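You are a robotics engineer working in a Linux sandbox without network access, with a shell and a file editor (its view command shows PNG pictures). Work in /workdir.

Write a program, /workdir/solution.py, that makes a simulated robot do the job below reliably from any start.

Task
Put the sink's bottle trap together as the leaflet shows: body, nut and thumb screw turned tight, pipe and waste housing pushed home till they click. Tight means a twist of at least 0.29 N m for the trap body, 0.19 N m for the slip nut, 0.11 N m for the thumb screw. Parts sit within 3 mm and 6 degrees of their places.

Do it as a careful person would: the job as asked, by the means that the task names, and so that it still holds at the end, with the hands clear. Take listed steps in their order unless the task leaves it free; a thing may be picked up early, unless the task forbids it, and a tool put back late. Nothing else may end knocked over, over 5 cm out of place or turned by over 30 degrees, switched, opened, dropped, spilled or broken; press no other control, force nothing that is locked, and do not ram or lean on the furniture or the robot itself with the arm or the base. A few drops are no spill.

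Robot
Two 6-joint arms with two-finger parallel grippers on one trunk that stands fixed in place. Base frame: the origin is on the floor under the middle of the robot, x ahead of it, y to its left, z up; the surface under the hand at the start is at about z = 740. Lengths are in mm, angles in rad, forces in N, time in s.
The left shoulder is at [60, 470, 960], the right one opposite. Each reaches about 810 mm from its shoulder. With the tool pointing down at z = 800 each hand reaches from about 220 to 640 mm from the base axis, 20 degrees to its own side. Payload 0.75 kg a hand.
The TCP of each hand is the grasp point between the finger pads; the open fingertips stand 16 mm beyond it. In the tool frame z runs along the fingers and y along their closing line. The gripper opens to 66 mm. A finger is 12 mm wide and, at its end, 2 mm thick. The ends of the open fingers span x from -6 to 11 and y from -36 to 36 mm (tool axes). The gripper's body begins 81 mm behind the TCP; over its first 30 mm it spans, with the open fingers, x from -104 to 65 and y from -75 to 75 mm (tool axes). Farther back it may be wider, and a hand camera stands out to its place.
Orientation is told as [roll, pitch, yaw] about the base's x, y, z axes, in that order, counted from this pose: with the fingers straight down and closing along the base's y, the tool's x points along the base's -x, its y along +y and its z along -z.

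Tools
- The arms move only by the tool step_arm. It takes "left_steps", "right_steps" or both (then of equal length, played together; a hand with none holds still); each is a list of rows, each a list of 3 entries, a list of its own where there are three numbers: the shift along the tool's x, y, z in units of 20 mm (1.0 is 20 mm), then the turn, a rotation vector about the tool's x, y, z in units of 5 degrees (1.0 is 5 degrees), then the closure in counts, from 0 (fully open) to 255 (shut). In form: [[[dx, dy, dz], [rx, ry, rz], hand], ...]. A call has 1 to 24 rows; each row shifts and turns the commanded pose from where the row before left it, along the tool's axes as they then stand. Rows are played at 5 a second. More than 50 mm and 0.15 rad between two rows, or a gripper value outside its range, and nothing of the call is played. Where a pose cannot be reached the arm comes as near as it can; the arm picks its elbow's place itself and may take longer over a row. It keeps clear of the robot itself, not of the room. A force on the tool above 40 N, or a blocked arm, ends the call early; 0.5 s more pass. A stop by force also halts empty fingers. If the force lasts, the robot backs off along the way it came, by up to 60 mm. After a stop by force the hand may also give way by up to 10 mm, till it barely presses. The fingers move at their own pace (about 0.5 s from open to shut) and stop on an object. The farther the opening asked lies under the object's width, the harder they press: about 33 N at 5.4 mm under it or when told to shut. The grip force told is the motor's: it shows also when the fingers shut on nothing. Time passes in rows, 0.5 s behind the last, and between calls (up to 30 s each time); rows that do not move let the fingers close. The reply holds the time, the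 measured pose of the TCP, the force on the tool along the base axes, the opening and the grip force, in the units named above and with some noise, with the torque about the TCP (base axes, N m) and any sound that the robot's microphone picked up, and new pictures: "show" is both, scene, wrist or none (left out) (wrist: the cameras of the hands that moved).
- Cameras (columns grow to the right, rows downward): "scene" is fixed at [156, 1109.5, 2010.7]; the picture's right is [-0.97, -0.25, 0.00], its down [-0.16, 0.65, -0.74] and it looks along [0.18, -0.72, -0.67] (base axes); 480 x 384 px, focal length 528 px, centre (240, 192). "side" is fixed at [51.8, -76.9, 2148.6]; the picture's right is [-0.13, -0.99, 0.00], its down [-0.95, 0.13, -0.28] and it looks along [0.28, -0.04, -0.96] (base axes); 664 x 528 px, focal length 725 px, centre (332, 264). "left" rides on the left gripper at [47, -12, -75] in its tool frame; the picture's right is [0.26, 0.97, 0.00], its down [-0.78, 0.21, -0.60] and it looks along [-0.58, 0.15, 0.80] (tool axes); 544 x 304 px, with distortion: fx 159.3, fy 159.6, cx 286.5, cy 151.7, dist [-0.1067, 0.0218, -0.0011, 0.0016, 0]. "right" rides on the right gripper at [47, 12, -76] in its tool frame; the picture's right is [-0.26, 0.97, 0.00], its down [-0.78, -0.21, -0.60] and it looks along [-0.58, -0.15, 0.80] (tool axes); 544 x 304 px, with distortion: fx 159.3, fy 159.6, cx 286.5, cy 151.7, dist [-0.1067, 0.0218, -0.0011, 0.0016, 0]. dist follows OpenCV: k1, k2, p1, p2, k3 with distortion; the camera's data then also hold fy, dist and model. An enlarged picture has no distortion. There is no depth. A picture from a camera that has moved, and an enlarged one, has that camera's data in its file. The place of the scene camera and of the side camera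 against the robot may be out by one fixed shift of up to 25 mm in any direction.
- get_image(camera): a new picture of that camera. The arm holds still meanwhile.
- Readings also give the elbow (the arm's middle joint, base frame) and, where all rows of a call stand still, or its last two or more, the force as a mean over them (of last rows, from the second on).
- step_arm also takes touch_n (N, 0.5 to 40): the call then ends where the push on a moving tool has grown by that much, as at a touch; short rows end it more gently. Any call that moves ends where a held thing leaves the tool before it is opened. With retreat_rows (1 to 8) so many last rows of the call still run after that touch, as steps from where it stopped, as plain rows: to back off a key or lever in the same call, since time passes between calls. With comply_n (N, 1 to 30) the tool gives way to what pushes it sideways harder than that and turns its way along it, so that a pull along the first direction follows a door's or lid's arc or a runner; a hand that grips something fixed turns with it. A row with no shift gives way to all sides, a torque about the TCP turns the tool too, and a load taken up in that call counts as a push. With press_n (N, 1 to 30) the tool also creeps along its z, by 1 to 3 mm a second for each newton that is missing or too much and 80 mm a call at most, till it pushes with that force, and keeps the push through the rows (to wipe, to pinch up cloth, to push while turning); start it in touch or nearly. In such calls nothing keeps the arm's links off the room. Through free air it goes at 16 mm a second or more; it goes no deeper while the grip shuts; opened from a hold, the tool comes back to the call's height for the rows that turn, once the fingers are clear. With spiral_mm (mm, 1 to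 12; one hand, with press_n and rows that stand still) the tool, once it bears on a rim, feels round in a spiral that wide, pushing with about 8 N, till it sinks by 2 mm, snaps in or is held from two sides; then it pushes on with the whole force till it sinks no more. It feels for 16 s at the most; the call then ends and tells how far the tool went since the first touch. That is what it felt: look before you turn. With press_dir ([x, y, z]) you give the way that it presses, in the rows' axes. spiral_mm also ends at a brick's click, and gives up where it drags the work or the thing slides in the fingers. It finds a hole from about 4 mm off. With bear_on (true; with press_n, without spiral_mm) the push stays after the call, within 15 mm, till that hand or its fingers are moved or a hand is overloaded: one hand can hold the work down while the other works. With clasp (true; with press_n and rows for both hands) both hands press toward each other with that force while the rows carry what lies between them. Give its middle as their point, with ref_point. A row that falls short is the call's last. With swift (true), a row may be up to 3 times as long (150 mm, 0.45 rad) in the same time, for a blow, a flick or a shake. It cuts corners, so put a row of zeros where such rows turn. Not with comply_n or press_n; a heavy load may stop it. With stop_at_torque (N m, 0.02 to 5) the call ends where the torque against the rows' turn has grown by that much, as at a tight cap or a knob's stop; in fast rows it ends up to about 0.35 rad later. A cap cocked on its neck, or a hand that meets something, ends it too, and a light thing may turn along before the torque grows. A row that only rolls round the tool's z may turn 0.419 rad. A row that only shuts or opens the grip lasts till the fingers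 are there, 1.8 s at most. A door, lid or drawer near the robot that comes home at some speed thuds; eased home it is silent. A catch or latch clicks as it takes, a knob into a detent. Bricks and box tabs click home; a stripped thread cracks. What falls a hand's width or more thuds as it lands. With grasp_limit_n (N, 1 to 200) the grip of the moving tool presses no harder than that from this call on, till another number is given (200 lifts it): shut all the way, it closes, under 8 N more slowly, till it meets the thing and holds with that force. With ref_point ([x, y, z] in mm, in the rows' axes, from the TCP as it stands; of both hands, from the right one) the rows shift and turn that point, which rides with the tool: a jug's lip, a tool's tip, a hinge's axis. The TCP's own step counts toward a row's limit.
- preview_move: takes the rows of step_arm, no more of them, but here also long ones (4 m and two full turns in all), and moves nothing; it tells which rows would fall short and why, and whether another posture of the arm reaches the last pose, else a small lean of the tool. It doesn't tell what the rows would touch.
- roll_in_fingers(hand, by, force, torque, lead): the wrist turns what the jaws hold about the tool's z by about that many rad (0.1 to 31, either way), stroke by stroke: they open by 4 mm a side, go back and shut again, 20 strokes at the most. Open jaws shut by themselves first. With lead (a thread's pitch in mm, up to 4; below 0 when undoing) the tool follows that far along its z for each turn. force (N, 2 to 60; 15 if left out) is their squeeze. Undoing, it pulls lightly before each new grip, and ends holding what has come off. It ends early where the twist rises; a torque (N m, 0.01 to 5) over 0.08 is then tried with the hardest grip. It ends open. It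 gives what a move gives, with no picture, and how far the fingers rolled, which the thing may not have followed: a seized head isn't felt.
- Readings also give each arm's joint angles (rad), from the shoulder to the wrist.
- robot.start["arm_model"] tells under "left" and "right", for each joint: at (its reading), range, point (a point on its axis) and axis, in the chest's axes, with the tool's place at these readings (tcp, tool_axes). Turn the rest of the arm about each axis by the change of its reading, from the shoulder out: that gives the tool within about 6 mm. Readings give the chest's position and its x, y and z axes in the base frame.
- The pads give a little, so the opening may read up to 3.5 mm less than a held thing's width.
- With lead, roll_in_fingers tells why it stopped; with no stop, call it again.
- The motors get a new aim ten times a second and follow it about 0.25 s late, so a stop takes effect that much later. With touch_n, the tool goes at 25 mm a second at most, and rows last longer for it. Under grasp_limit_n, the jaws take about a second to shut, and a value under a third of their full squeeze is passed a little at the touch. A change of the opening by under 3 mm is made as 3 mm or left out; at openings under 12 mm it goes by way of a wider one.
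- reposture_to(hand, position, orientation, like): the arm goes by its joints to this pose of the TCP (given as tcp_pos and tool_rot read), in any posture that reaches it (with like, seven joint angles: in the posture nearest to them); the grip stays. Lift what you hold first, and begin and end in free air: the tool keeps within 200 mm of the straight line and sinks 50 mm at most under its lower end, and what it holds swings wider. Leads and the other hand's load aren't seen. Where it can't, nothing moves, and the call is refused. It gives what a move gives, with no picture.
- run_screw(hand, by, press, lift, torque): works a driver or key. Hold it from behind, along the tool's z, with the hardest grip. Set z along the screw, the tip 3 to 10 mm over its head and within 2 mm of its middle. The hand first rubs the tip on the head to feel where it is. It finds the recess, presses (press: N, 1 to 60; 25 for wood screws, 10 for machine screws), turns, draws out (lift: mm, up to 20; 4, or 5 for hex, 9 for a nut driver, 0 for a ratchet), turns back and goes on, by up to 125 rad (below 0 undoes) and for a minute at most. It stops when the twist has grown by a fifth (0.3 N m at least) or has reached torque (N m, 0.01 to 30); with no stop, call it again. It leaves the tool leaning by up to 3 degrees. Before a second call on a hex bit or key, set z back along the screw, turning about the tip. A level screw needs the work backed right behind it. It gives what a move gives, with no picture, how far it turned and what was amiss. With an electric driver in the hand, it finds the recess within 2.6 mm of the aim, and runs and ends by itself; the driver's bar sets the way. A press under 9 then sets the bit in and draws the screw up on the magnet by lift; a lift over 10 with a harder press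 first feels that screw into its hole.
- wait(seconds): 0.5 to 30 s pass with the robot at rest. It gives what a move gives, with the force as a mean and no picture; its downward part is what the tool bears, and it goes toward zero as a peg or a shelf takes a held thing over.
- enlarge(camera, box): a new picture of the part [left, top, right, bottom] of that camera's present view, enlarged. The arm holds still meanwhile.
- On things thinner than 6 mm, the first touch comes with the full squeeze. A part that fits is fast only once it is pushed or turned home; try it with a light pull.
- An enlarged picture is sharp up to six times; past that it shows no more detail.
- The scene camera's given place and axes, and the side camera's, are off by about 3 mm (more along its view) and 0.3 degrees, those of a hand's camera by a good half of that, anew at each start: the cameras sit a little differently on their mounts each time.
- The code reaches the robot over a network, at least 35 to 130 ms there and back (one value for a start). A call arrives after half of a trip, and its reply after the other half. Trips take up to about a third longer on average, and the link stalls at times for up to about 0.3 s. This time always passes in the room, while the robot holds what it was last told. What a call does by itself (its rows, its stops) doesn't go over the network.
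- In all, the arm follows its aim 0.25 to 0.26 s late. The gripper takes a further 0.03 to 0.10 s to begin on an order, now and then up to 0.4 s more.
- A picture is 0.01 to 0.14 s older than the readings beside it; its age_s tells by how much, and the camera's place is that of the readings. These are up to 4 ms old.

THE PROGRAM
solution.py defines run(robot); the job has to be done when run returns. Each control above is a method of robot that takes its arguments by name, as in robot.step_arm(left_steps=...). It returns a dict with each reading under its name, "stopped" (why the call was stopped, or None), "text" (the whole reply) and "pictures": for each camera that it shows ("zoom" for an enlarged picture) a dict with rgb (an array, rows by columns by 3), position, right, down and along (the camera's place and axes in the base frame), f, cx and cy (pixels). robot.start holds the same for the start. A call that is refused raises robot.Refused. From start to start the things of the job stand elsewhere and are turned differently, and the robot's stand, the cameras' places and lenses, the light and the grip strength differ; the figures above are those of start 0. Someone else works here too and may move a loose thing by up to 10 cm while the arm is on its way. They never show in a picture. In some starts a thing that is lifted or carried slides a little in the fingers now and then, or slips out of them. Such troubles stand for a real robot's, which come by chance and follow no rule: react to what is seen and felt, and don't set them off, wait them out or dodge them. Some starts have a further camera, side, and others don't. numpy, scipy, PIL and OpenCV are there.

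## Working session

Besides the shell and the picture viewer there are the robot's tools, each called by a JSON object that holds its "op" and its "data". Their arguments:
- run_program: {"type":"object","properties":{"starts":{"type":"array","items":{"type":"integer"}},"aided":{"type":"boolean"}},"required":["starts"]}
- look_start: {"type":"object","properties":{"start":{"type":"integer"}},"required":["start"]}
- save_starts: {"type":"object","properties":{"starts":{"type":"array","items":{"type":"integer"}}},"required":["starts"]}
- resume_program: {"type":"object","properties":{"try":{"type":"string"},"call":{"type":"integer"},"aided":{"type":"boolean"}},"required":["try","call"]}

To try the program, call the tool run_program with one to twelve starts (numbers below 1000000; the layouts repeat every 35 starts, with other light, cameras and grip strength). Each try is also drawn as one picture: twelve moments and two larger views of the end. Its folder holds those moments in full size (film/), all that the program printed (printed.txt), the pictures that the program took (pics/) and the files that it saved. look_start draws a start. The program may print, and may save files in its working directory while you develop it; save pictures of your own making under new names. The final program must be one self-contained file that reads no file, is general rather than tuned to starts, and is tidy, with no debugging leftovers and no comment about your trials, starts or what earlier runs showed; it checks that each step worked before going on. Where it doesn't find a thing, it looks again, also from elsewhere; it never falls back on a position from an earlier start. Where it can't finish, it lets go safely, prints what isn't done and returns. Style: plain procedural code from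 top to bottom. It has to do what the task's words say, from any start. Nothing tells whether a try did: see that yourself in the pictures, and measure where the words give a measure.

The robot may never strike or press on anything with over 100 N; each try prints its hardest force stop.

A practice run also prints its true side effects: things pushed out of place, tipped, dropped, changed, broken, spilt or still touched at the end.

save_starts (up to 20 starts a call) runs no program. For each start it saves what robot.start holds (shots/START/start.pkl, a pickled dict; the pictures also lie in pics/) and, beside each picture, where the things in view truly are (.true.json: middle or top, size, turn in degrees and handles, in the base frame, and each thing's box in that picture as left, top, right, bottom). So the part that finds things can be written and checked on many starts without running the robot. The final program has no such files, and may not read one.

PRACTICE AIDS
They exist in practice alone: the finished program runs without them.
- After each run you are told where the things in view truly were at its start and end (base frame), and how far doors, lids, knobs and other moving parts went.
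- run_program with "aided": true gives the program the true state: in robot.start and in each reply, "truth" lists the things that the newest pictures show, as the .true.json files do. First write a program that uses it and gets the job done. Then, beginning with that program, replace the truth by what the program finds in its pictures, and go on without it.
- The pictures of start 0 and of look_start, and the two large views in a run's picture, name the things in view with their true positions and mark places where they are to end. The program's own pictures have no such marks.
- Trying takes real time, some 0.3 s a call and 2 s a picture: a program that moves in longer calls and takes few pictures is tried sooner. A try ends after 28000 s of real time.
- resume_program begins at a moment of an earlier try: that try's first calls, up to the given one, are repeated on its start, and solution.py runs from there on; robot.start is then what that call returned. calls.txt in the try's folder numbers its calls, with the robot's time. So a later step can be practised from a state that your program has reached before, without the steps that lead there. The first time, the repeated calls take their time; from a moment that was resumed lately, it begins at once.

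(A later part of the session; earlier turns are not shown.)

```bash
cd /workdir && cat src/4_motion.py src/5_looking.py
```

```text
# ---------------------------------------------------------------- moving

OPEN = 66.0
TRAVEL_FLOOR = BOARD_TOP + 43
STAND_EDGE = np.array([205, 833])  # x and z of the upper front edge of the robot's own stand
PARKED = {hand: np.array([.1 * SIDE[hand], -.45, 1.8, 0, 1.79, 0]) for hand in HANDS}
JOINT_STIFFNESS = np.array([43, 265, 227, 10, 37, 10]) * 1e3  # N mm for each rad that a joint is off its aim

# The gripper behind its fingers, as balls in the tool frame: x, y, z, radius.
GRIPPER_BALLS = np.array(
    [(x, y, z, 15) for x in (-10, 12) for y in (-62, -31, 0, 31, 62) for z in (-94, -112)]
    + [(-84, 0, -104, 27), (-50, 0, -120, 22), (47, 0, -82, 18), (0, 0, -140, 34), (0, 0, -172, 34), (0, 0, -200, 38)],
    float)


class Trouble(Exception):
    """A step did not go as planned."""


class Lost(Trouble):
    """A part is not where it was believed to be."""

    def __init__(self, name):
        super().__init__(f"the {name} is not where it was")
        self.name = name


def arm_balls(hand, joints, width):
    """Centres and radii of balls that stand for the fingers, the gripper and the forearm."""
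    tool, _, places = chain(hand, joints + state.errors[ERROR_SLOT[hand]][:6])
    fingers = np.vstack(finger_points(width))
    centres = np.vstack([apply(tool, fingers), apply(tool, GRIPPER_BALLS[:, :3]), np.linspace(places[4], places[2], 7)[1:]])
    return apply(foot_pose(hand), centres), np.r_[np.zeros(len(fingers)), GRIPPER_BALLS[:, 3], [42] * 6]


def held_by(hand):
    return next((thing for thing in state.things.values() if thing.hand == hand), None)


def distance_to(thing, points):
    """Distance from points to the drums that enclose the thing."""
    distances, local = [], apply(inv(pose_of(thing)), points)
    for to_piece, drums in thing.shape.drums:
        x, y, z = apply(to_piece, local).T[:, :, None]
        out = np.array([np.hypot(x, y) - drums[:, 0], np.maximum(z - drums[:, 2], drums[:, 1] - z)])
        distances.append(norm(np.maximum(out, 0), axis=0) + np.minimum(out.max(0), 0))
    return np.hstack(distances).min(1)


def clearance(hand, joints, width=None, spare=(), at_work=False):
    """The least room between an arm with its load and the board, the leaflet, the things and the robot.

    At work, the load is not counted and the fingers may come right down to the table."""
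    centres, radii = arm_balls(hand, joints, state.width[hand] if width is None else width)
    load = held_by(hand)
    if load and not at_work:
        points = apply(tool_pose(hand, joints) @ own_pose(load), load.shape.hull)
        centres, radii = np.vstack([centres, points]), np.r_[radii, np.zeros(len(points))]
    room = centres[:, 2] - (np.where(radii == 0, TABLE_TOP - 50, BOARD_TOP) if at_work else TRAVEL_FLOOR)
    beyond = centres[:, 0] - state.leaflet_x - .36 * (np.minimum(centres[:, 2], 1005) - TABLE_TOP)
    room = np.minimum(room, np.maximum.reduce([-beyond, centres[:, 2] - 1010, state.leaflet_y - centres[:, 1]]))
    room = np.minimum(room, norm(np.maximum(centres[:, ::2] - STAND_EDGE, 0), axis=1))
    for thing in state.things.values():
        if thing is not load and thing.name not in spare:
            if (norm(centres - middle_of(thing), axis=1) - radii).min() < thing.shape.size + 40:
                room = np.minimum(room, distance_to(thing, centres))
    if "arm" not in spare:
        others, sizes = arm_balls(OTHER[hand], state.joints[OTHER[hand]], state.width[OTHER[hand]])
        room = np.minimum(room, (norm(centres[:, None] - others, axis=2) - sizes).min(1) - 5)
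    return min((room - radii).min(), 40)


def note(reply):
    """Keeps the readings of a reply; the tool's pose gives the joints their last digits."""
    for hand in HANDS:
        roll, pitch, yaw = reply[hand + "_tool_rot"]
        turn = rot(Z * yaw) @ rot(Y * pitch) @ rot(X * roll) @ pointing(0)
        joints = np.array(reply[hand + "_joint angles"])[[0, 1, 3, 4, 5, 6]] * JOINT_SIGNS[hand]
        state.joints[hand] = joints_near(hand, joints, frame(turn, reply[hand + "_tcp_pos"]), 1)
        state.width[hand] = reply[hand + "_gripper_width"]
    state.reply = reply
    state.heard += "".join(line for line in reply["text"].splitlines() if line.startswith("heard"))


def order(hand, aim, control, /, **arguments):
    """Calls a control of the robot that is to leave the arm with this aim. Tells whether it got there."""
    try:
        note(control(**arguments))
    except state.robot.Refused as refusal:
        raise Trouble(f"a move was refused: {refusal}")
    went = not state.reply["stopped"] and "out of reach" not in state.reply["text"]
    state.aim[hand] = aim if went else read_pose(hand, state.joints[hand])
    if "left the tool" in state.reply["text"] and held_by(hand):
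        raise Lost(held_by(hand).name)
    return went


def play(hand, aims, **options):
    """Sends the arm's aim through these poses (as the motors read them). Tells whether it got through."""
    poses, rows, closure = [state.aim[hand]], [], int(round(255 * (1 - state.opening[hand] / OPEN)))
    for aim in aims:
        twist = twist_to(poses[-1], aim)
        only_rolls = norm(twist[3:] @ aim[:3, :2]) < 1e-9
        poses += between(poses[-1], aim, int(max(norm(twist[:3]) / 49, norm(twist[3:]) / (.41 if only_rolls else .147))) + 1)
    for before, after in zip(poses, poses[1:]):
        step = inv(before) @ after
        rows.append([np.round(step[:3, 3] / 20, 6).tolist(), np.round(np.degrees(rotvec(step)) / 5, 6).tolist(), closure])
    return all(order(hand, poses[:first + 25][-1], state.robot.step_arm, **{hand + "_steps": rows[first:first + 24]}, **options)
               for first in range(0, len(rows), 24))


def pause(hand, rows=1):
    play(hand, [state.aim[hand]] * rows)


def joint_path(hand, corners, stride):
    """Joint readings along straight legs in joint space, easing in and out, each step a legal row."""
    dense = np.vstack([corners[:1]] + [np.linspace(a, b, 13)[1:] for a, b in zip(corners, corners[1:])])
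    poses = [read_pose(hand, joints) for joints in dense]
    steps = [max(norm(a[:3, 3] - b[:3, 3]) / stride, norm(rotvec(inv(a) @ b)) / .125, np.abs(turn).max() / .2, 1e-6)
             for a, b, turn in zip(poses, poses[1:], np.diff(dense, axis=0))]
    gone = np.r_[0, np.cumsum(steps)]
    count = int(gone[-1] + 2.2)
    pace = np.minimum(1, .45 * np.minimum(np.arange(count) + 1, count - np.arange(count)))
    stops = np.cumsum(pace) / pace.sum() * gone[-1]
    return np.array([np.interp(stops, gone, column) for column in dense.T]).T


def raised(hand, joints, lift):
    """Joints with the tool this much higher, drawn in toward the shoulder if the reach asks for it."""
    pose = tool_pose(hand, joints)
    for back in (0, .3, .7, 1.2):
        higher = joints_for(hand, shift(lift * (Z - back * heading(joints[0]))) @ pose)
        if higher is not None and np.abs(higher - joints).max() < 1:
            return higher
    return joints - [0, lift / 500, 0, 0, 0, 0]


def routes(hand, start, goal):
    """Ways for the joints to go, from the most direct to ever wider detours."""
    for a, b in ((0, 0), (40, 0), (0, 40), (40, 40), (110, 30), (30, 110), (110, 110), (230, 40), (40, 230), (230, 230)):
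        yield [start, raised(hand, start, a), raised(hand, goal, b), goal]
    for lift in (60, 200):
        yield [start, raised(hand, start, lift), PARKED[hand], raised(hand, goal, lift), goal]
    chance = np.random.default_rng(0)
    for spread in np.linspace(.03, .25, 150):
        a, b = (raised(hand, end, chance.uniform(20, 200)) + chance.normal(0, spread, 6) for end in (start, goal))
        middle = (raised(hand, (a + b) / 2, chance.uniform(0, 200)) + spread * 4 * PARKED[hand]) / (1 + spread * 4)
        yield [start, *np.clip([a, middle, b], JOINT_LOW, JOINT_HIGH), goal]


def find_path(hand, goal):
    start = state.joints[hand]
    ends = [(tool_pose(hand, joints)[:3, 3], clearance(hand, joints)) for joints in (start, goal)]
    for route in map(np.array, routes(hand, start, goal)):
        if route[:, 4].min() < .1:  # The wrist passes through its straight pose only in the arm's own plane.
            route[1:-1, [3, 5]] = 0
        for joints in joint_path(hand, route, 15):
            place = tool_pose(hand, joints)[:3, 3]
            if clearance(hand, joints) < min([22] + [room - 3 + .2 * norm(place - end) for end, room in ends]):
                break
        else:
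            return joint_path(hand, route, 20 if held_by(hand) else 36)
    raise Trouble(f"the {hand} arm has no free way")


def movable(hand):
    """What can be moved out of this hand's way: the other arm, unless it has hold of something."""
    return ["arm"] if state.grip[OTHER[hand]] is None else []


def flip_wrist(hand, joints):
    """Takes the wrist through its straight pose to these joints; rows of poses tend to get stuck there."""
    pose = read_pose(hand, joints)
    return order(hand, pose, state.robot.reposture_to, hand=hand, position=pose[:3, 3].tolist(),
                 orientation=Rotation.from_matrix(pose[:3, :3] @ pointing(0).T).as_euler("xyz").tolist(),
                 like=np.insert(joints * JOINT_SIGNS[hand], 2, 0).tolist())


def follow(hand, path):
    path = [state.joints[hand], *(joints for joints in path if abs(joints[4]) > .24), path[-1]]
    for index, (_, leg) in enumerate(itertools.groupby(path, lambda joints: joints[4] > 0)):
        leg = list(leg)
        if index and not flip_wrist(hand, leg[0]) or not play(hand, [read_pose(hand, joints) for joints in leg]):
            raise Trouble(f"the {hand} arm was stopped on its way")


def park(hand):
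    if np.abs(state.joints[hand] - PARKED[hand]).max() > .2:
        follow(hand, find_path(hand, PARKED[hand]))


def travel(hand, goal):
    """Takes an arm to these joints through free air. The other one makes way unless it has hold of something."""
    if movable(hand):
        park(OTHER[hand])
    follow(hand, find_path(hand, goal))


def slide(hand, vector, stride=8.0, **options):
    """Shifts the arm's aim along a straight line without turning it."""
    count = int(norm(vector) / stride) + 1
    return play(hand, [shift(vector * (k + 1) / count) @ state.aim[hand] for k in range(count)], **options)


def start_up(robot):
    state.robot, state.joints, state.width, state.heard, state.drag = robot, {}, {}, "", .1
    note(robot.start)
    state.lens = robot.start["pictures"]
    state.aim = {hand: read_pose(hand, state.joints[hand]) for hand in HANDS}
    state.mount = {hand: inv(state.aim[hand]) @ picture_pose(state.lens[hand]) for hand in HANDS}
    state.opening, state.grip = dict.fromkeys(HANDS, OPEN), dict.fromkeys(HANDS)
    state.errors, state.errors_cov = np.zeros(36), np.diag(ERROR_SPREAD ** 2)
    state.things, state.sighted, state.wood, state.done = {}, [], {}, []
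    state.shapes, state.holds, state.on_pegs = dict(SHAPES), dict(HOLDS), set(RINGS)
    state.leaflet_x, state.leaflet_y = 570, -1000


# ---------------------------------------------------------------- looking

# Views of a part: the turn of the line of sight from the arm's bearing, its tilt and the hand's roll.
VIEWS_ROUND = ((0, .3, 0), (.6, .7, 1.3), (-.6, .7, -1.3), (0, .1, -2.5), (1.3, .9, 0), (-1.3, .9, 0), (PI, .3, 2.3))
NUDGED = [5, 5, 1, .02, .02, .1]
SHOVED = [4, 4, .3, .008, .008, .1]
SLID = [2, 1, 3, .04, .12, .08]
SETTLED = [3, 3, 3, .06, .06, .2]
PINCHED = [3, 1, .7, .15, .15, .1]


def viewing_pose(hand, target, distance, yaw, tilt, spin, inward=.15):
    """The tool pose from which its camera sees the target past the fingers, looking along yaw and tilt."""
    camera = camera_mount(hand)[:3, 3]
    sight = unit(Z - inward * unit(camera * [1, 1, 0]))
    turn = pointing(yaw, tilt, spin) @ swing(sight, Z)
    return frame(turn, target - turn @ (camera + distance * sight))


def nearer_hand(place):
    """The hand that is to look at a place: the nearer one, unless only the other one is empty."""
    return min(HANDS, key=lambda hand: reach(hand, place) + 330 * bool(state.grip[hand]))


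def overview(hand, place):
    """A picture from high above of about 450 by 230 mm of the table round a place."""
    target = np.r_[place[:2], BOARD_TOP]
    for tilt in np.arange(0, 1, .1):
        yaw = bearing(hand, target)
        joints = joints_for(hand, viewing_pose(hand, target, 400, yaw, tilt, yaw + .26 * SIDE[hand], .06))
        if joints is not None and clearance(hand, joints, spare=movable(hand)) > 30:
            travel(hand, joints)
            return snapshot(hand, [170, 0, 404, 131])
    raise Trouble("a part of the table cannot be seen from above")


def face(hand, target, wish, distance=180):
    """Brings the hand's camera to the free place nearest to the wished view of a point."""
    offsets = sorted(itertools.product(range(-4, 5), range(-3, 5), range(-3, 4), range(4)), key=norm)
    for offset in offsets:
        turn, tilt, spin, farther = np.r_[wish, distance] + np.multiply(offset, [.3, .15, .5, 25])
        joints = joints_for(hand, viewing_pose(hand, target, farther, bearing(hand, target) + turn, tilt, spin))
        if joints is not None and joints[4] > 0 and clearance(hand, joints, spare=movable(hand)) > 28:
            return travel(hand, joints)
    raise Trouble("a part cannot be looked at closely")


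def picture_of(hand, place, radius):
    return snapshot(hand, box_around(hand, place + radius * np.vstack([np.eye(3), -np.eye(3)])))


def picture_with(hand, names, margin=10):
    points = np.vstack([apply(pose_of(state.things[name]), state.things[name].shape.hull) for name in names])
    return snapshot(hand, box_around(hand, np.vstack([points + margin * way for way in (X, -X, Y, -Y)])))


def fits(sighting):
    return sighting.support > .57 and sighting.share > .2 and sighting.surprise < 30


def sight(view, name, spread=None, guesses=()):
    """Tells whether the picture shows the thing where it is believed, or within spread of that or of a guess.
    Keeps what it shows."""
    thing = state.things[name]
    others = [other for other in state.things.values() if other is not thing]
    sighting = match(view, thing, others)
    for pose in [own_pose(thing), *guesses] if spread is not None else ():
        moved = new_thing(name, pose, spread, thing.hand)
        second = match(view, moved, others)
        if fits(second) and (not fits(sighting) or second.support > sighting.support + .03):
            thing, sighting = moved, second
    if fits(sighting):
        state.things[name] = thing
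        add_sighting(thing, sighting)
    return fits(sighting)


def askew(pose, lean, offset):
    """The pose shifted by offset and tipped by lean toward each of eight sides."""
    return [pose @ frame(rot(lean * np.cross(Z, way)), offset * way) for way in map(heading, np.arange(8) * PI / 4)]


def set_level(thing):
    """A part found standing on the board or the table stands level there, which tells the arms' tilt."""
    pose = own_pose(thing)
    for level in [BOARD_TOP + PEG_HEIGHT] if thing.name in state.on_pegs else [BOARD_TOP, TABLE_TOP]:
        if angle(pose[:3, 2], Z) < .05 and abs(pose[2, 3] - level) < (15 if thing.name in state.on_pegs else 4):
            upright = frame(rot(np.cross(pose[:3, 2], Z)) @ pose[:3, :3], np.r_[pose[:2, 3], level])
            thing.guess, thing.pivot = upright, apply(upright, thing.shape.middle)
            thing.twist, thing.spread = pose_gap(thing.shape, pose, upright), np.array([30, 30, .5, .01, .01, .2])
            adjust()


def identify(hand, place, names, views=2):
    """Looks closely at a place from several sides and keeps whichever of these parts lies there."""
    face(hand, place, VIEWS_ROUND[0], 150 + max(state.shapes[name].size for name in names))
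    view = picture_of(hand, place, 35 + max(state.shapes[name].size for name in names))
    spots = [place + 25 * heading(k * PI / 2) for k in range(4)] if views > 2 else [place]
    for leans in (RESTS, dict.fromkeys(names, range(0, 181, 15))):
        found = [c for c in candidates(view, {name: leans[name] for name in names}, spots)
                 if c.merit > .2 and c.sighting.support > .67 and (views > 2 or is_vacant(c))]
        if found:
            break
    else:
        return False
    best = max(found, key=lambda c: c.merit * c.sighting.support ** 6)
    thing = state.things[best.name] = new_thing(best.name, best.pose, [30, 30, 30, .3, .3, .3])
    add_sighting(thing, best.sighting)
    for wish in VIEWS_ROUND[1:] if len(state.things) % 2 else VIEWS_ROUND[2:0:-1] + VIEWS_ROUND[3:]:
        face(hand, middle_of(thing), wish)
        sight(picture_with(hand, [best.name], 25 if views > 2 else 10), best.name)
        if len(thing.sightings) >= views:
            break
    if len(thing.sightings) < 2:
        state.sighted.pop()
        del state.things[best.name]
        adjust()
        return False
    set_level(thing)
    return True


def is_vacant(candidate):
    """Whether a part could rest at the candidate's pose, in front of the leaflet and not inside another."""
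    lowest = apply(candidate.pose, state.shapes[candidate.name].hull)[:, 2].min()
    x, y, _ = candidate.place
    return (TABLE_TOP - 12 < lowest < BOARD_TOP + 20 and (x < state.leaflet_x + 20 or y < state.leaflet_y)
            and all(norm((middle_of(thing) - candidate.place)[:2]) > 25 for thing in state.things.values()
                    if thing.name in RESTS))


def pick_out(views, names, rests, close_views=2):
    """Goes to the likeliest places in these pictures, best first, till all these parts are identified."""
    wanted = {name: RESTS[name][:rests] for name in names if name not in state.things}
    found = [c for view in views for c in candidates(view, wanted)]
    tried = []
    for c in sorted(found, key=lambda c: -c.merit):
        missing = [name for name in names if name not in state.things]
        if (c.name in missing and c.merit > .08 and len(tried) < 3 + len(wanted) and (close_views > 2 or is_vacant(c))
                and all(norm((c.place - place)[:2]) > 20 for place in tried)):
            tried.append(c.place)
            identify(c.sighting.hand if close_views > 2 else nearer_hand(c.place), c.place, missing, close_views)
    return all(name in state.things for name in names)


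def sweep(hand, offset=0):
    """Overviews of this hand's half of the table."""
    near, far = (40, 300) if hand == "left" else (-170, -430)
    return [overview(hand, np.array(place) + offset) for place in ((330, far), (490, far), (490, near), (330, near))]


def search(names, rests=None, close_views=2, hands=HANDS):
    """Sweeps the table from changing places till these parts are found."""
    for offset in ((-50, 60), (60, -70), (0, 130)):
        if all(name in state.things for name in names):
            return
        pick_out([view for hand in hands for view in sweep(hand, offset)], names, rests, close_views)
    missing = [name for name in names if name not in state.things]
    if missing:
        raise Trouble("cannot find the " + " and the ".join(missing))


def find_again(name, guesses=()):
    """Looks for a part that was not seen at its place: from other sides, then round that place, then everywhere."""
    place = middle_of(state.things[name])
    hand = nearer_hand(place)
    for wish in VIEWS_ROUND[:2]:
        face(hand, place, wish, 150 + state.shapes[name].size)
        if sight(picture_with(hand, [name], 25), name, SETTLED, guesses):
            return
    if name not in FIXTURES:
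        state.on_pegs.discard(name)
        del state.things[name]
        pick_out([overview(hand, place + 60 * way * X) for way in (-1, 1)], [name], None)
        search([name])


def locate_board():
    """Places the board, its pegs and its block by the rings on the pegs."""
    known = np.array([FIXTURES[name + " peg"] for name in RINGS])
    seen = np.array([middle_of(state.things[name])[:2] for name in RINGS])
    pairs = sorted(itertools.combinations(range(3), 2), key=lambda p: -norm(known[p[0]] - known[p[1]]))
    for i, j in pairs:
        along = (seen[i] - seen[j]) / (known[i] - known[j])[1]
        if abs(norm(along) - 1) < .03 and abs(along[0]) < .1:
            break
    turn = rot(Z * np.arctan2(-along[0], along[1]))
    state.board = frame(turn, np.r_[seen[i] - turn[:2, :2] @ known[i], BOARD_TOP])
    state.leaflet_x, state.leaflet_y = state.board[:2, 3] + [190, -80]
    for name, place in FIXTURES.items():
        state.things[name] = new_thing(name, state.board @ shift([*place, 0]), [5, 5, 1, .005, .005, .03])


def survey():
    """Learns each arm's errors on a coloured ring, then finds the board and all the other parts."""
    views = {}
    for hand in HANDS:
        park(hand)
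    for hand, ring in (("left", "washer"), ("right", "gasket")):
        views[hand] = sweep(hand)
        state.wood[hand] = wood_tint(views[hand])
        pick_out(views[hand], [ring], 1, len(VIEWS_ROUND))
        search([ring], 1, len(VIEWS_ROUND), [hand])
    state.leaflet_x, state.leaflet_y = middle_of(state.things["gasket"])[:2] + [250, 50]
    pick_out(views["left"] + views["right"], list(RESTS), 1)
    search(list(RESTS))
    far_hand = OTHER[state.things["bowl"].sightings[0].hand]
    for wish in VIEWS_ROUND[:2]:
        face(far_hand, middle_of(state.things["bowl"]), wish)
        sight(picture_with(far_hand, ["bowl"], 20), "bowl")
    locate_board()
```

```bash
cd /workdir && cat src/6_handling.py
```

```text
# ---------------------------------------------------------------- steering

HOVER, LOW_HOVER = 65.0, 38.0


def push_on(hand, way=-Z):
    return -np.dot(state.reply[hand + "_force"], way)


def approach_way(tool):
    """As near straight down as the fingers can go without moving along their closing line."""
    return unit(tool[2, 1] * tool[:3, 1] - Z)


def hover_height(hand, goal):
    """How high over a pose the tool can wait without stretching the arm."""
    way = approach_way(goal)
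    return next((height for height in (HOVER, 55, 45) if strain(hand, shift(-height * way) @ goal) < 1), LOW_HOVER)


def come_over(hand, goal):
    """Brings the tool over a pose and some way down, which takes up the joints' slack, and sets it straight."""
    way, height = approach_way(goal), hover_height(hand, goal)
    joints = joints_for(hand, shift(-height * way) @ goal)
    if joints is None:
        raise Trouble(f"the {hand} arm cannot reach its place")
    travel(hand, joints)
    slide(hand, .55 * (height - 25) * way)
    straighten(hand, goal)


def straighten(hand, goal):
    for _ in range(2):
        tool, way = tool_pose(hand), approach_way(goal)
        miss, turn = goal[:3, 3] - tool[:3, 3], rotvec(goal @ inv(tool))
        aside = miss - (miss @ way) * way
        if norm(turn) > .009 or norm(aside) > 3:
            aim = state.aim[hand]
            play(hand, [twisted(aim, np.r_[aside + 3 * way, turn] * part, aim[:3, 3]) for part in (.4, .7, 1)])


def steer(hand, tip, target, way=-Z, bear=5, narrow=12):
    """Brings a point of the tool to a target in short steps. Tells whether it got there before something
    pushed back by `bear` N.

    The elbow follows small corrections only as long as it keeps sliding the same way. For a larger one it is
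    swung through its slack and back, which is left out on the last `narrow` mm."""
    wrist = apply(tool_pose(hand), -LINKS[5]) + target - apply(tool_pose(hand), tip) - 12 * way
    flow = unit(wrist - SHOULDER[hand]) @ way
    pushes, swings, waits = [], 0, 0
    for _ in range(70):
        miss = target - apply(tool_pose(hand), tip)
        if miss @ way < .6:
            return True
        _, axes, places = chain(hand, state.joints[hand])
        downstream = np.sign(flow) * unit(np.cross(way, axes[1]))
        ahead = miss @ downstream
        across = miss - (miss @ way) * way - ahead * downstream
        if miss @ way > narrow and (swings == 0 or ahead < -.6 - 3 * abs(flow) and swings < 5):
            swing = np.sign(flow) * .022 * np.cross(axes[2], places[4] - places[2])
            correction = (ahead - .7) * downstream + .8 * across
            moves = [swing, swing + correction, swing + correction, swing / 2 + correction + way / 2, correction + way]
            swings += 1
        elif norm(across) > .75 and narrow - 4 < miss @ way < narrow + 9 and waits < 12:
            moves, waits = [np.clip(norm(across), 1, 1.5) * unit(across)], waits + 1
        else:
            step = np.clip(.35 * miss @ way, min(2, miss @ way), 8)
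            moves = [step * way + np.clip(.9 * (ahead - .15), -.6 * abs(flow) * step, .4 * step) * downstream + .7 * across]
        pushes.append(push_on(hand, way))
        went = play(hand, [shift(move) @ state.aim[hand] for move in moves])
        if not went or push_on(hand, way) > np.clip(np.median(pushes), 2, 5) + bear:
            return False
    return False


def creep(hand, tip, target, stride=4.0, free=0 * Z):
    """Shifts the aim, a little at a time, till a point of the tool has come as far as the target.
    Along the free direction the point may go as it likes."""
    way = unit(target - apply(tool_pose(hand), tip))
    for _ in range(20):
        miss = target - apply(tool_pose(hand), tip)
        miss -= (miss @ free) * free
        step = .8 * (miss - (miss @ way) * way) + np.clip(miss @ way, 1, stride) * way
        if miss @ way < .5 or not slide(hand, step, 20):
            return


def roll(hand, end, pace, lead=0.0, **options):
    """Rolls the wrist to this angle, by `pace` a row, advancing by `lead` a turn."""
    turn = end - read_joints(hand, state.aim[hand])[5]
    turns = np.linspace(0, turn, int(abs(turn) / pace) + 2)[1:]
    return play(hand, [state.aim[hand] @ frame(rot(Z * part), Z * lead * part / (2 * PI)) for part in turns], **options)


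def wind(hand, turns):
    """Turns the joints' aims by these small angles."""
    joints = state.joints[hand]
    return play(hand, [twisted(state.aim[hand], jacobian(hand, joints) @ turns, read_pose(hand, joints)[:3, 3])])


def bear_down(hand, force):
    """Winds the joints up so that the tool pushes straight down by this much more."""
    return wind(hand, -force * jacobian(hand, state.joints[hand])[2] / JOINT_STIFFNESS)


def ease_off(hand):
    """Unwinds the joints till the tool only pushes down lightly, so that it stays put when it is freed."""
    for _ in range(3):
        load = np.r_[state.reply[hand + "_force"] - 1.5 * Z, np.multiply(state.reply[hand + "_moment"], 1000)]
        wind(hand, load @ jacobian(hand, state.joints[hand]) / JOINT_STIFFNESS * [.8, .9, .8, .4, .4, .4])
        if push_on(hand) < 5:
            return


def press(hand, force):
    """Pushes straight down, harder and harder till this force is reached or something snaps in, and eases off."""
    spot = tool_pose(hand)[:3, 3]
    for _ in range(24):
        drift = tool_pose(hand)[:3, 3] - spot
        if "snap" in state.heard or push_on(hand) > force or drift[2] < -17:
            break
        if norm(drift[:2]) > 1.5:
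            slide(hand, -.4 * drift * [1, 1, 0])
        if not bear_down(hand, np.clip(force - push_on(hand), 2, 5)):
            break
    ease_off(hand)


def take_weight(hand, way=Z):
    """Winds the joints through their slack till the shoulder starts to lift. A plain lift would swing the tool."""
    start = state.joints[hand]
    rates = np.linalg.solve(jacobian(hand, start), np.r_[way, 0, 0, 0])
    turns = np.clip(2000 * rates, -1, 1) * [0, 0, .011, 0, .004, 0]
    for _ in range(12):
        turns[1] = -np.clip(.003 * (push_on(hand) + 3), .005, .02)
        wind(hand, turns)
        turns *= 0
        if state.joints[hand][1] < start[1] - .0015:
            return


def back_off(hand, distance=None, narrow=14):
    """Draws the tool back the way it came, with care over the first `narrow` mm."""
    tip, way = apply(tool_pose(hand), FINGERTIPS), -approach_way(tool_pose(hand))
    distance = distance or hover_height(hand, tool_pose(hand))
    take_weight(hand, way)
    creep(hand, FINGERTIPS, tip + narrow * way, 5)
    slide(hand, (distance - narrow) * way, 12)


# ---------------------------------------------------------------- grips

FINGERTIPS = np.array([1, -.7, 16.3])
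# Where a part is held: piece, height on its axis, width there, how far the fingertips reach past that,
# and for a grip on a ring's wall that wall's radius.
HOLDS = {"bowl": [(0, 38.5, 48.6, 4, 0), (0, 28.5, 58, 8, 0)],
         "seal": [(0, 0, 3.5, 1.2, 26.75), (0, 0, 3.5, 1.2, -26.75), (0, 1.5, 57, 6, 0)],
         "body": [(0, 72, 46.2, 6.5, 0), (0, 8, 57, 9, 0), (1, 44, 32.2, 7, 0)],
         "washer": [(0, 4.5, 4.1, 1.3, 18.45), (0, 4.5, 4.1, 1.3, -18.45)],
         "nut": [(0, 10, 55, 8, 0)],
         "pipe": [(0, 45, 32, 9, 0), (0, 80, 32, 5, 0), (0, 10, 32, 7, 0)],
         "housing": [(0, 31.5, 57, 9, 0)],
         "gasket": [(0, 0, 6.5, 1.2, 25.25), (0, 0, 6.5, 1.2, -25.25), (0, 2, 57, 6, 0)],
         "strainer": [(0, 10.3, 58, 4, 0)],
         "screw": [(0, 31, 24, 5.5, 0)]}


def cheapest(options):
    return min(options, key=lambda option: option.cost, default=Record(cost=np.inf))


def grips(name, pitches):
    """Ways to hold a part, the fingers pitched by these angles from its axis."""
    thing, found = state.things[name], []
    pose = pose_of(thing)
    for rank, (piece, height, width, bite, wall) in enumerate(state.holds[name]):
        place = thing.shape.pieces[piece][1] @ shift(Z * height)
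        up, pad = (pose @ place)[2], FINGERTIPS - bite * Z
        for spin, pitch in itertools.product(np.arctan2(up[1], up[0]) + np.arange(24) * PI / 12, pitches):
            grip = place @ frame(pointing(spin, pitch)) @ shift(wall * Y)
            if wall:  # A leaning ring is taken at its high side, the fingers leaning half as much.
                if (pose @ grip)[2, 3] - up[3] < abs(wall) * norm(up[:2]) - 1.2:
                    continue
                grip = grip @ frame(rot(X * (pose @ grip)[2, 1] / 2))
            grip = grip @ shift(-pad)
            tool = pose @ grip
            tilt, slant = angle(tool[:3, 2], -Z), abs(tool[2, 1])
            if tilt < 1.1 and slant < .51:
                found.append(Record(pose=grip, pad=pad, width=width, opening=min(OPEN, width + (10 if wall else 18)),
                                    bite=bite, wall=wall, rank=rank,
                                    cost=.3 * rank + tilt ** 2 + 2 * slant + (8 if wall else .4) * min(abs(pitch), .7) ** 2))
    return found


def strain(hand, tool):
    """How awkward a pose is for an arm: stretched, with a straight wrist or with its roll near the end."""
    joints = joints_for(hand, tool)
    if joints is None or joints[4] < .45 or joints[2] < .5 or abs(joints[5]) > 2.9:
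        return np.inf
    return 1.5 * max(0, 1.15 - joints[2]) + .1 / joints[4] + .03 * joints[5] ** 2


def room_for(hand, tool, opening, *names):
    """How easily the tool can come down to this pose at a part: a cost, infinite if it cannot."""
    path = [shift(-height * approach_way(tool)) @ tool for height in (0, 20, LOW_HOVER + 4)]
    if max(strain(hand, pose) for pose in path) == np.inf:
        return np.inf
    spare = [*names, names[0] + " peg", *movable(hand)]
    room = min(clearance(hand, joints_for(hand, pose), opening, spare, True) for pose in path)
    return 2 / room + strain(hand, tool) if room > 2.5 else np.inf


def on_peg(name):
    """Whether the part is a flat ring that a peg fills, so that no finger gets inside it."""
    pose = pose_of(state.things[name])
    return name in ("seal", "gasket") and angle(pose[:3, 2], Z) < .15 and 5 < pose[2, 3] - BOARD_TOP < 16


def ground_under(points):
    on_board = (np.abs(apply(inv(state.board), points)[:, :2]) < BOARD_HALF + 4).all(1)
    return np.where(on_board, BOARD_TOP, TABLE_TOP)


def usable_grips(hand, name, pitches):
    """The grips that this hand can take on the part as it lies, the easiest first."""
    thing, usable = state.things[name], []
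    if thing.hand:
        state.grip[thing.hand].pose = inv(own_pose(thing))
        return [state.grip[hand]] if hand == thing.hand else []
    spare = ["bowl"] if norm((middle_of(thing) - middle_of(state.things["bowl"]))[:2]) < 25 else []
    for grip in grips(name, pitches):
        tool = pose_of(thing) @ grip.pose
        # A peg has ribs along the board's diagonals.
        if on_peg(name) and np.abs(tool[:3, 1] @ state.board[:3, :2]).max() < .96:
            continue
        if name in RINGS and on_peg(name) == bool(grip.wall) or strain(hand, tool) == np.inf:
            continue
        fingers = apply(tool, np.vstack(finger_points(grip.width + 2) + finger_points(grip.opening)))
        lift = max(0, (ground_under(fingers) - fingers[:, 2]).max() + (-1.5 if grip.wall else 1.5))
        if lift < 1.5 + grip.bite / 3 and (grip.wall or distance_to(thing, fingers + lift * Z).min() > 0):
            grip.pose, grip.pad = grip.pose @ shift(lift * tool[2, :3]), grip.pad - lift * tool[2, :3]
            room = room_for(hand, pose_of(thing) @ grip.pose, grip.opening, name, *spare)
            if room == np.inf:
                grip.opening = grip.width + 6
                room = 1 + room_for(hand, pose_of(thing) @ grip.pose, grip.width + 2, name, *spare)
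            grip.hand, grip.cost = hand, grip.cost + room
            usable.append(grip)
    return sorted((grip for grip in usable if grip.cost < np.inf), key=lambda grip: grip.cost)


def set_fingers(hand, opening, force=200):
    state.opening[hand] = opening
    play(hand, [state.aim[hand]] * 3, grasp_limit_n=force)


def check(hand, name, spread, guesses=()):
    """Looks at a thing from where the hand is, and raises Lost if it is not within spread of its place."""
    if not any(sight(picture_with(hand, [name], margin), name, spread, guesses) for margin in (10, 25)):
        raise Lost(name)


def held_spread(hand):
    return PINCHED if state.grip[hand].wall else SLID


def check_held(hand, name):
    """The same for a thing in the fingers, where it may have swung. A squashed ring can only be felt."""
    grip = state.grip[hand]
    if name not in RINGS or state.width[hand] > grip.width - 7:
        if not sight(picture_with(hand, [name]), name, held_spread(hand)):
            swung = [twisted(own_pose(state.things[name]), np.r_[0, 0, 0, turn * Y], grip.pad) for turn in (-.7, -.35, .35, .7)]
            check(hand, name, 2 * np.array(held_spread(hand)), swung)


def grasp(hand, name, grip):
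    """Brings the fingers round a part, with two looks on the way, and shuts them gently."""
    state.opening[hand] = grip.opening
    come_over(hand, pose_of(state.things[name]) @ grip.pose)
    for short in (22, 0):
        check(hand, name, NUDGED)
        goal = pose_of(state.things[name]) @ grip.pose
        steer(hand, grip.pad, apply(goal, grip.pad) - short * approach_way(goal), approach_way(goal), 2.5 if grip.wall and not short else 5)
    if norm(apply(goal, grip.pad) - apply(tool_pose(hand), grip.pad)) > 5:
        back_off(hand)
        raise Trouble(f"the fingers did not get round the {name}")
    if not grip.wall:
        set_fingers(hand, grip.width - 7, 3)
    state.grip[hand] = grip


def attach(name, hand, spread):
    """From now on the thing is believed to move with this hand, or with none."""
    pose = pose_of(state.things[name])
    state.things[name] = new_thing(name, inv(tool_pose(hand)) @ pose if hand else pose, spread, hand)


def take(hand, name, grip):
    grasp(hand, name, grip)
    set_fingers(hand, max(grip.width - 12, 0))
    attach(name, hand, held_spread(hand))


def pick(hand, name, grip):
    if not held_by(hand):
        take(hand, name, grip)
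        state.on_pegs.discard(name)
        back_off(hand)
        check_held(hand, name)


def unseat(hand, name, grip):
    """Sets a rubber ring half off its peg, where its wall can be reached. Held from outside it would squash."""
    grasp(hand, name, grip)
    tool, seat = tool_pose(hand), pose_of(state.things[name])
    way = unit(np.cross(tool[:3, 1], Z))
    way *= np.sign(way @ (SHOULDER[hand] - tool[:3, 3]))
    set_fingers(hand, grip.width - 7.5, 9)
    take_weight(hand)
    creep(hand, FINGERTIPS, apply(tool, FINGERTIPS) + 2 * Z)
    play(hand, [shift(lift * Z + aside * way) @ state.aim[hand] for lift, aside in ((5, 2), (8, 8), (9, 15))])
    set_fingers(hand, OPEN)
    state.grip[hand] = None
    back_off(hand)
    state.on_pegs.discard(name)
    state.things[name] = new_thing(name, shift(4 * way) @ seat, NUDGED)
    check(hand, name, [5, 5, 2, .08, .08, .1], askew(shift(-2 * Z) @ seat, .3, 8))


def let_go(hand):
    while held_by(hand):
        attach(held_by(hand).name, None, [2, 2, 2, .04, .04, .05])
    ease_off(hand)
    set_fingers(hand, state.grip[hand].opening)
    state.grip[hand] = None


def put_down(hand, name, pose):
    come_over(hand, pose @ inv(own_pose(state.things[name])))
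    check_held(hand, name)
    held = own_pose(state.things[name])
    goal = pose @ inv(held)
    straighten(hand, goal)
    steer(hand, held[:3, 3], pose[:3, 3] - Z, bear=3)
    let_go(hand)
    back_off(hand)
    state.things[name] = new_thing(name, pose, [3, 3, 1, .03, .03, .1])
    check(hand, name, [5, 5, 2, .08, .08, .15])


def room_round(points, spare):
    """The distance from each point to the nearest thing."""
    return np.min([distance_to(thing, points) for thing in state.things.values() if thing.name not in spare], 0)


def free_spots(name, cost, spare=()):
    """Places on the board with room for a part: (place, cost), the cheapest first."""
    spots = apply(state.board, [(x, y, 0) for x in np.arange(-130, 131, 10) for y in np.arange(-345, 346, 15)])
    costs = [cost(spot) + .02 * max(0, 65 - room) if room > 42 else np.inf
             for spot, room in zip(spots, room_round(spots + 12 * Z, (name, *spare)))]
    chosen = []
    for index in np.argsort(costs):
        if costs[index] < np.inf and len(chosen) < 20 and all(norm(spots[index] - spots[other]) > 35 for other in chosen):
            chosen.append(index)
    return [(spots[index], costs[index]) for index in chosen]


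def set_on(thing, grip, place, lean, yaw):
    """The thing's pose when it is tipped to this lean, turned by yaw and set on a place."""
    turn = pose_of(thing)[:3, :3]
    side = turn[:, 2] if abs(turn[2, 2]) < .98 else -turn @ grip.pose[:3, 2]
    turn = rot(Z * yaw) @ swing(turn[:, 2], np.sin(lean) * unit(side * [1, 1, 0]) + np.cos(lean) * Z) @ turn
    return frame(turn, place - np.r_[(turn @ thing.shape.middle)[:2], (thing.shape.hull @ turn[2]).min()])


def plan_move(hand, name, pitches, goals, lean=0.0, then=lambda pose: 0):
    """The cheapest way to take a part to one of these (place, cost), given what each pose will then cost."""
    thing, plans, possible = state.things[name], [], {}
    kinds = {(grip.rank, *np.round(grip.pose[2, :3], 1)): grip for grip in usable_grips(hand, name, pitches)[::-1]}
    for grip, (place, cost), yaw in itertools.product(kinds.values(), goals, np.arange(12) * PI / 6):
        pose = set_on(thing, grip, place, lean, yaw)
        tool = pose @ grip.pose
        cost += grip.cost + .6 * angle(tool[:3, 2], -Z) ** 2 + abs(pose[:3, 2] @ heading(bearing(WORKER, place)))
        cost += max(0, -tool[2, 0])  # From under the fingers the camera sees little of the place.
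        if abs(tool[2, 1]) < .51 and tool[2, 2] < -.4 and strain(hand, tool) < np.inf:
            plans.append(Record(hand=hand, grip=grip, pose=pose, cost=cost + strain(hand, tool)))
    for plan in sorted(plans, key=lambda plan: plan.cost)[:4000]:
        key = (*np.round(plan.pose[:2, 3] / 10), *np.round(3 * plan.pose[:2, 2]))
        if key not in possible and len(possible) < 20:
            gap = room_round(apply(plan.pose, thing.shape.hull), [name]).min() if len(goals) > 1 else 20
            if gap > 10 and room_for(hand, plan.pose @ plan.grip.pose, plan.grip.opening, name) < np.inf:
                plan.cost += 10 / gap + then(plan.pose)
                possible[key] = plan
    return cheapest(possible.values())


def move_part(name, plan):
    pick(plan.hand, name, plan.grip)
    put_down(plan.hand, name, plan.pose)
```

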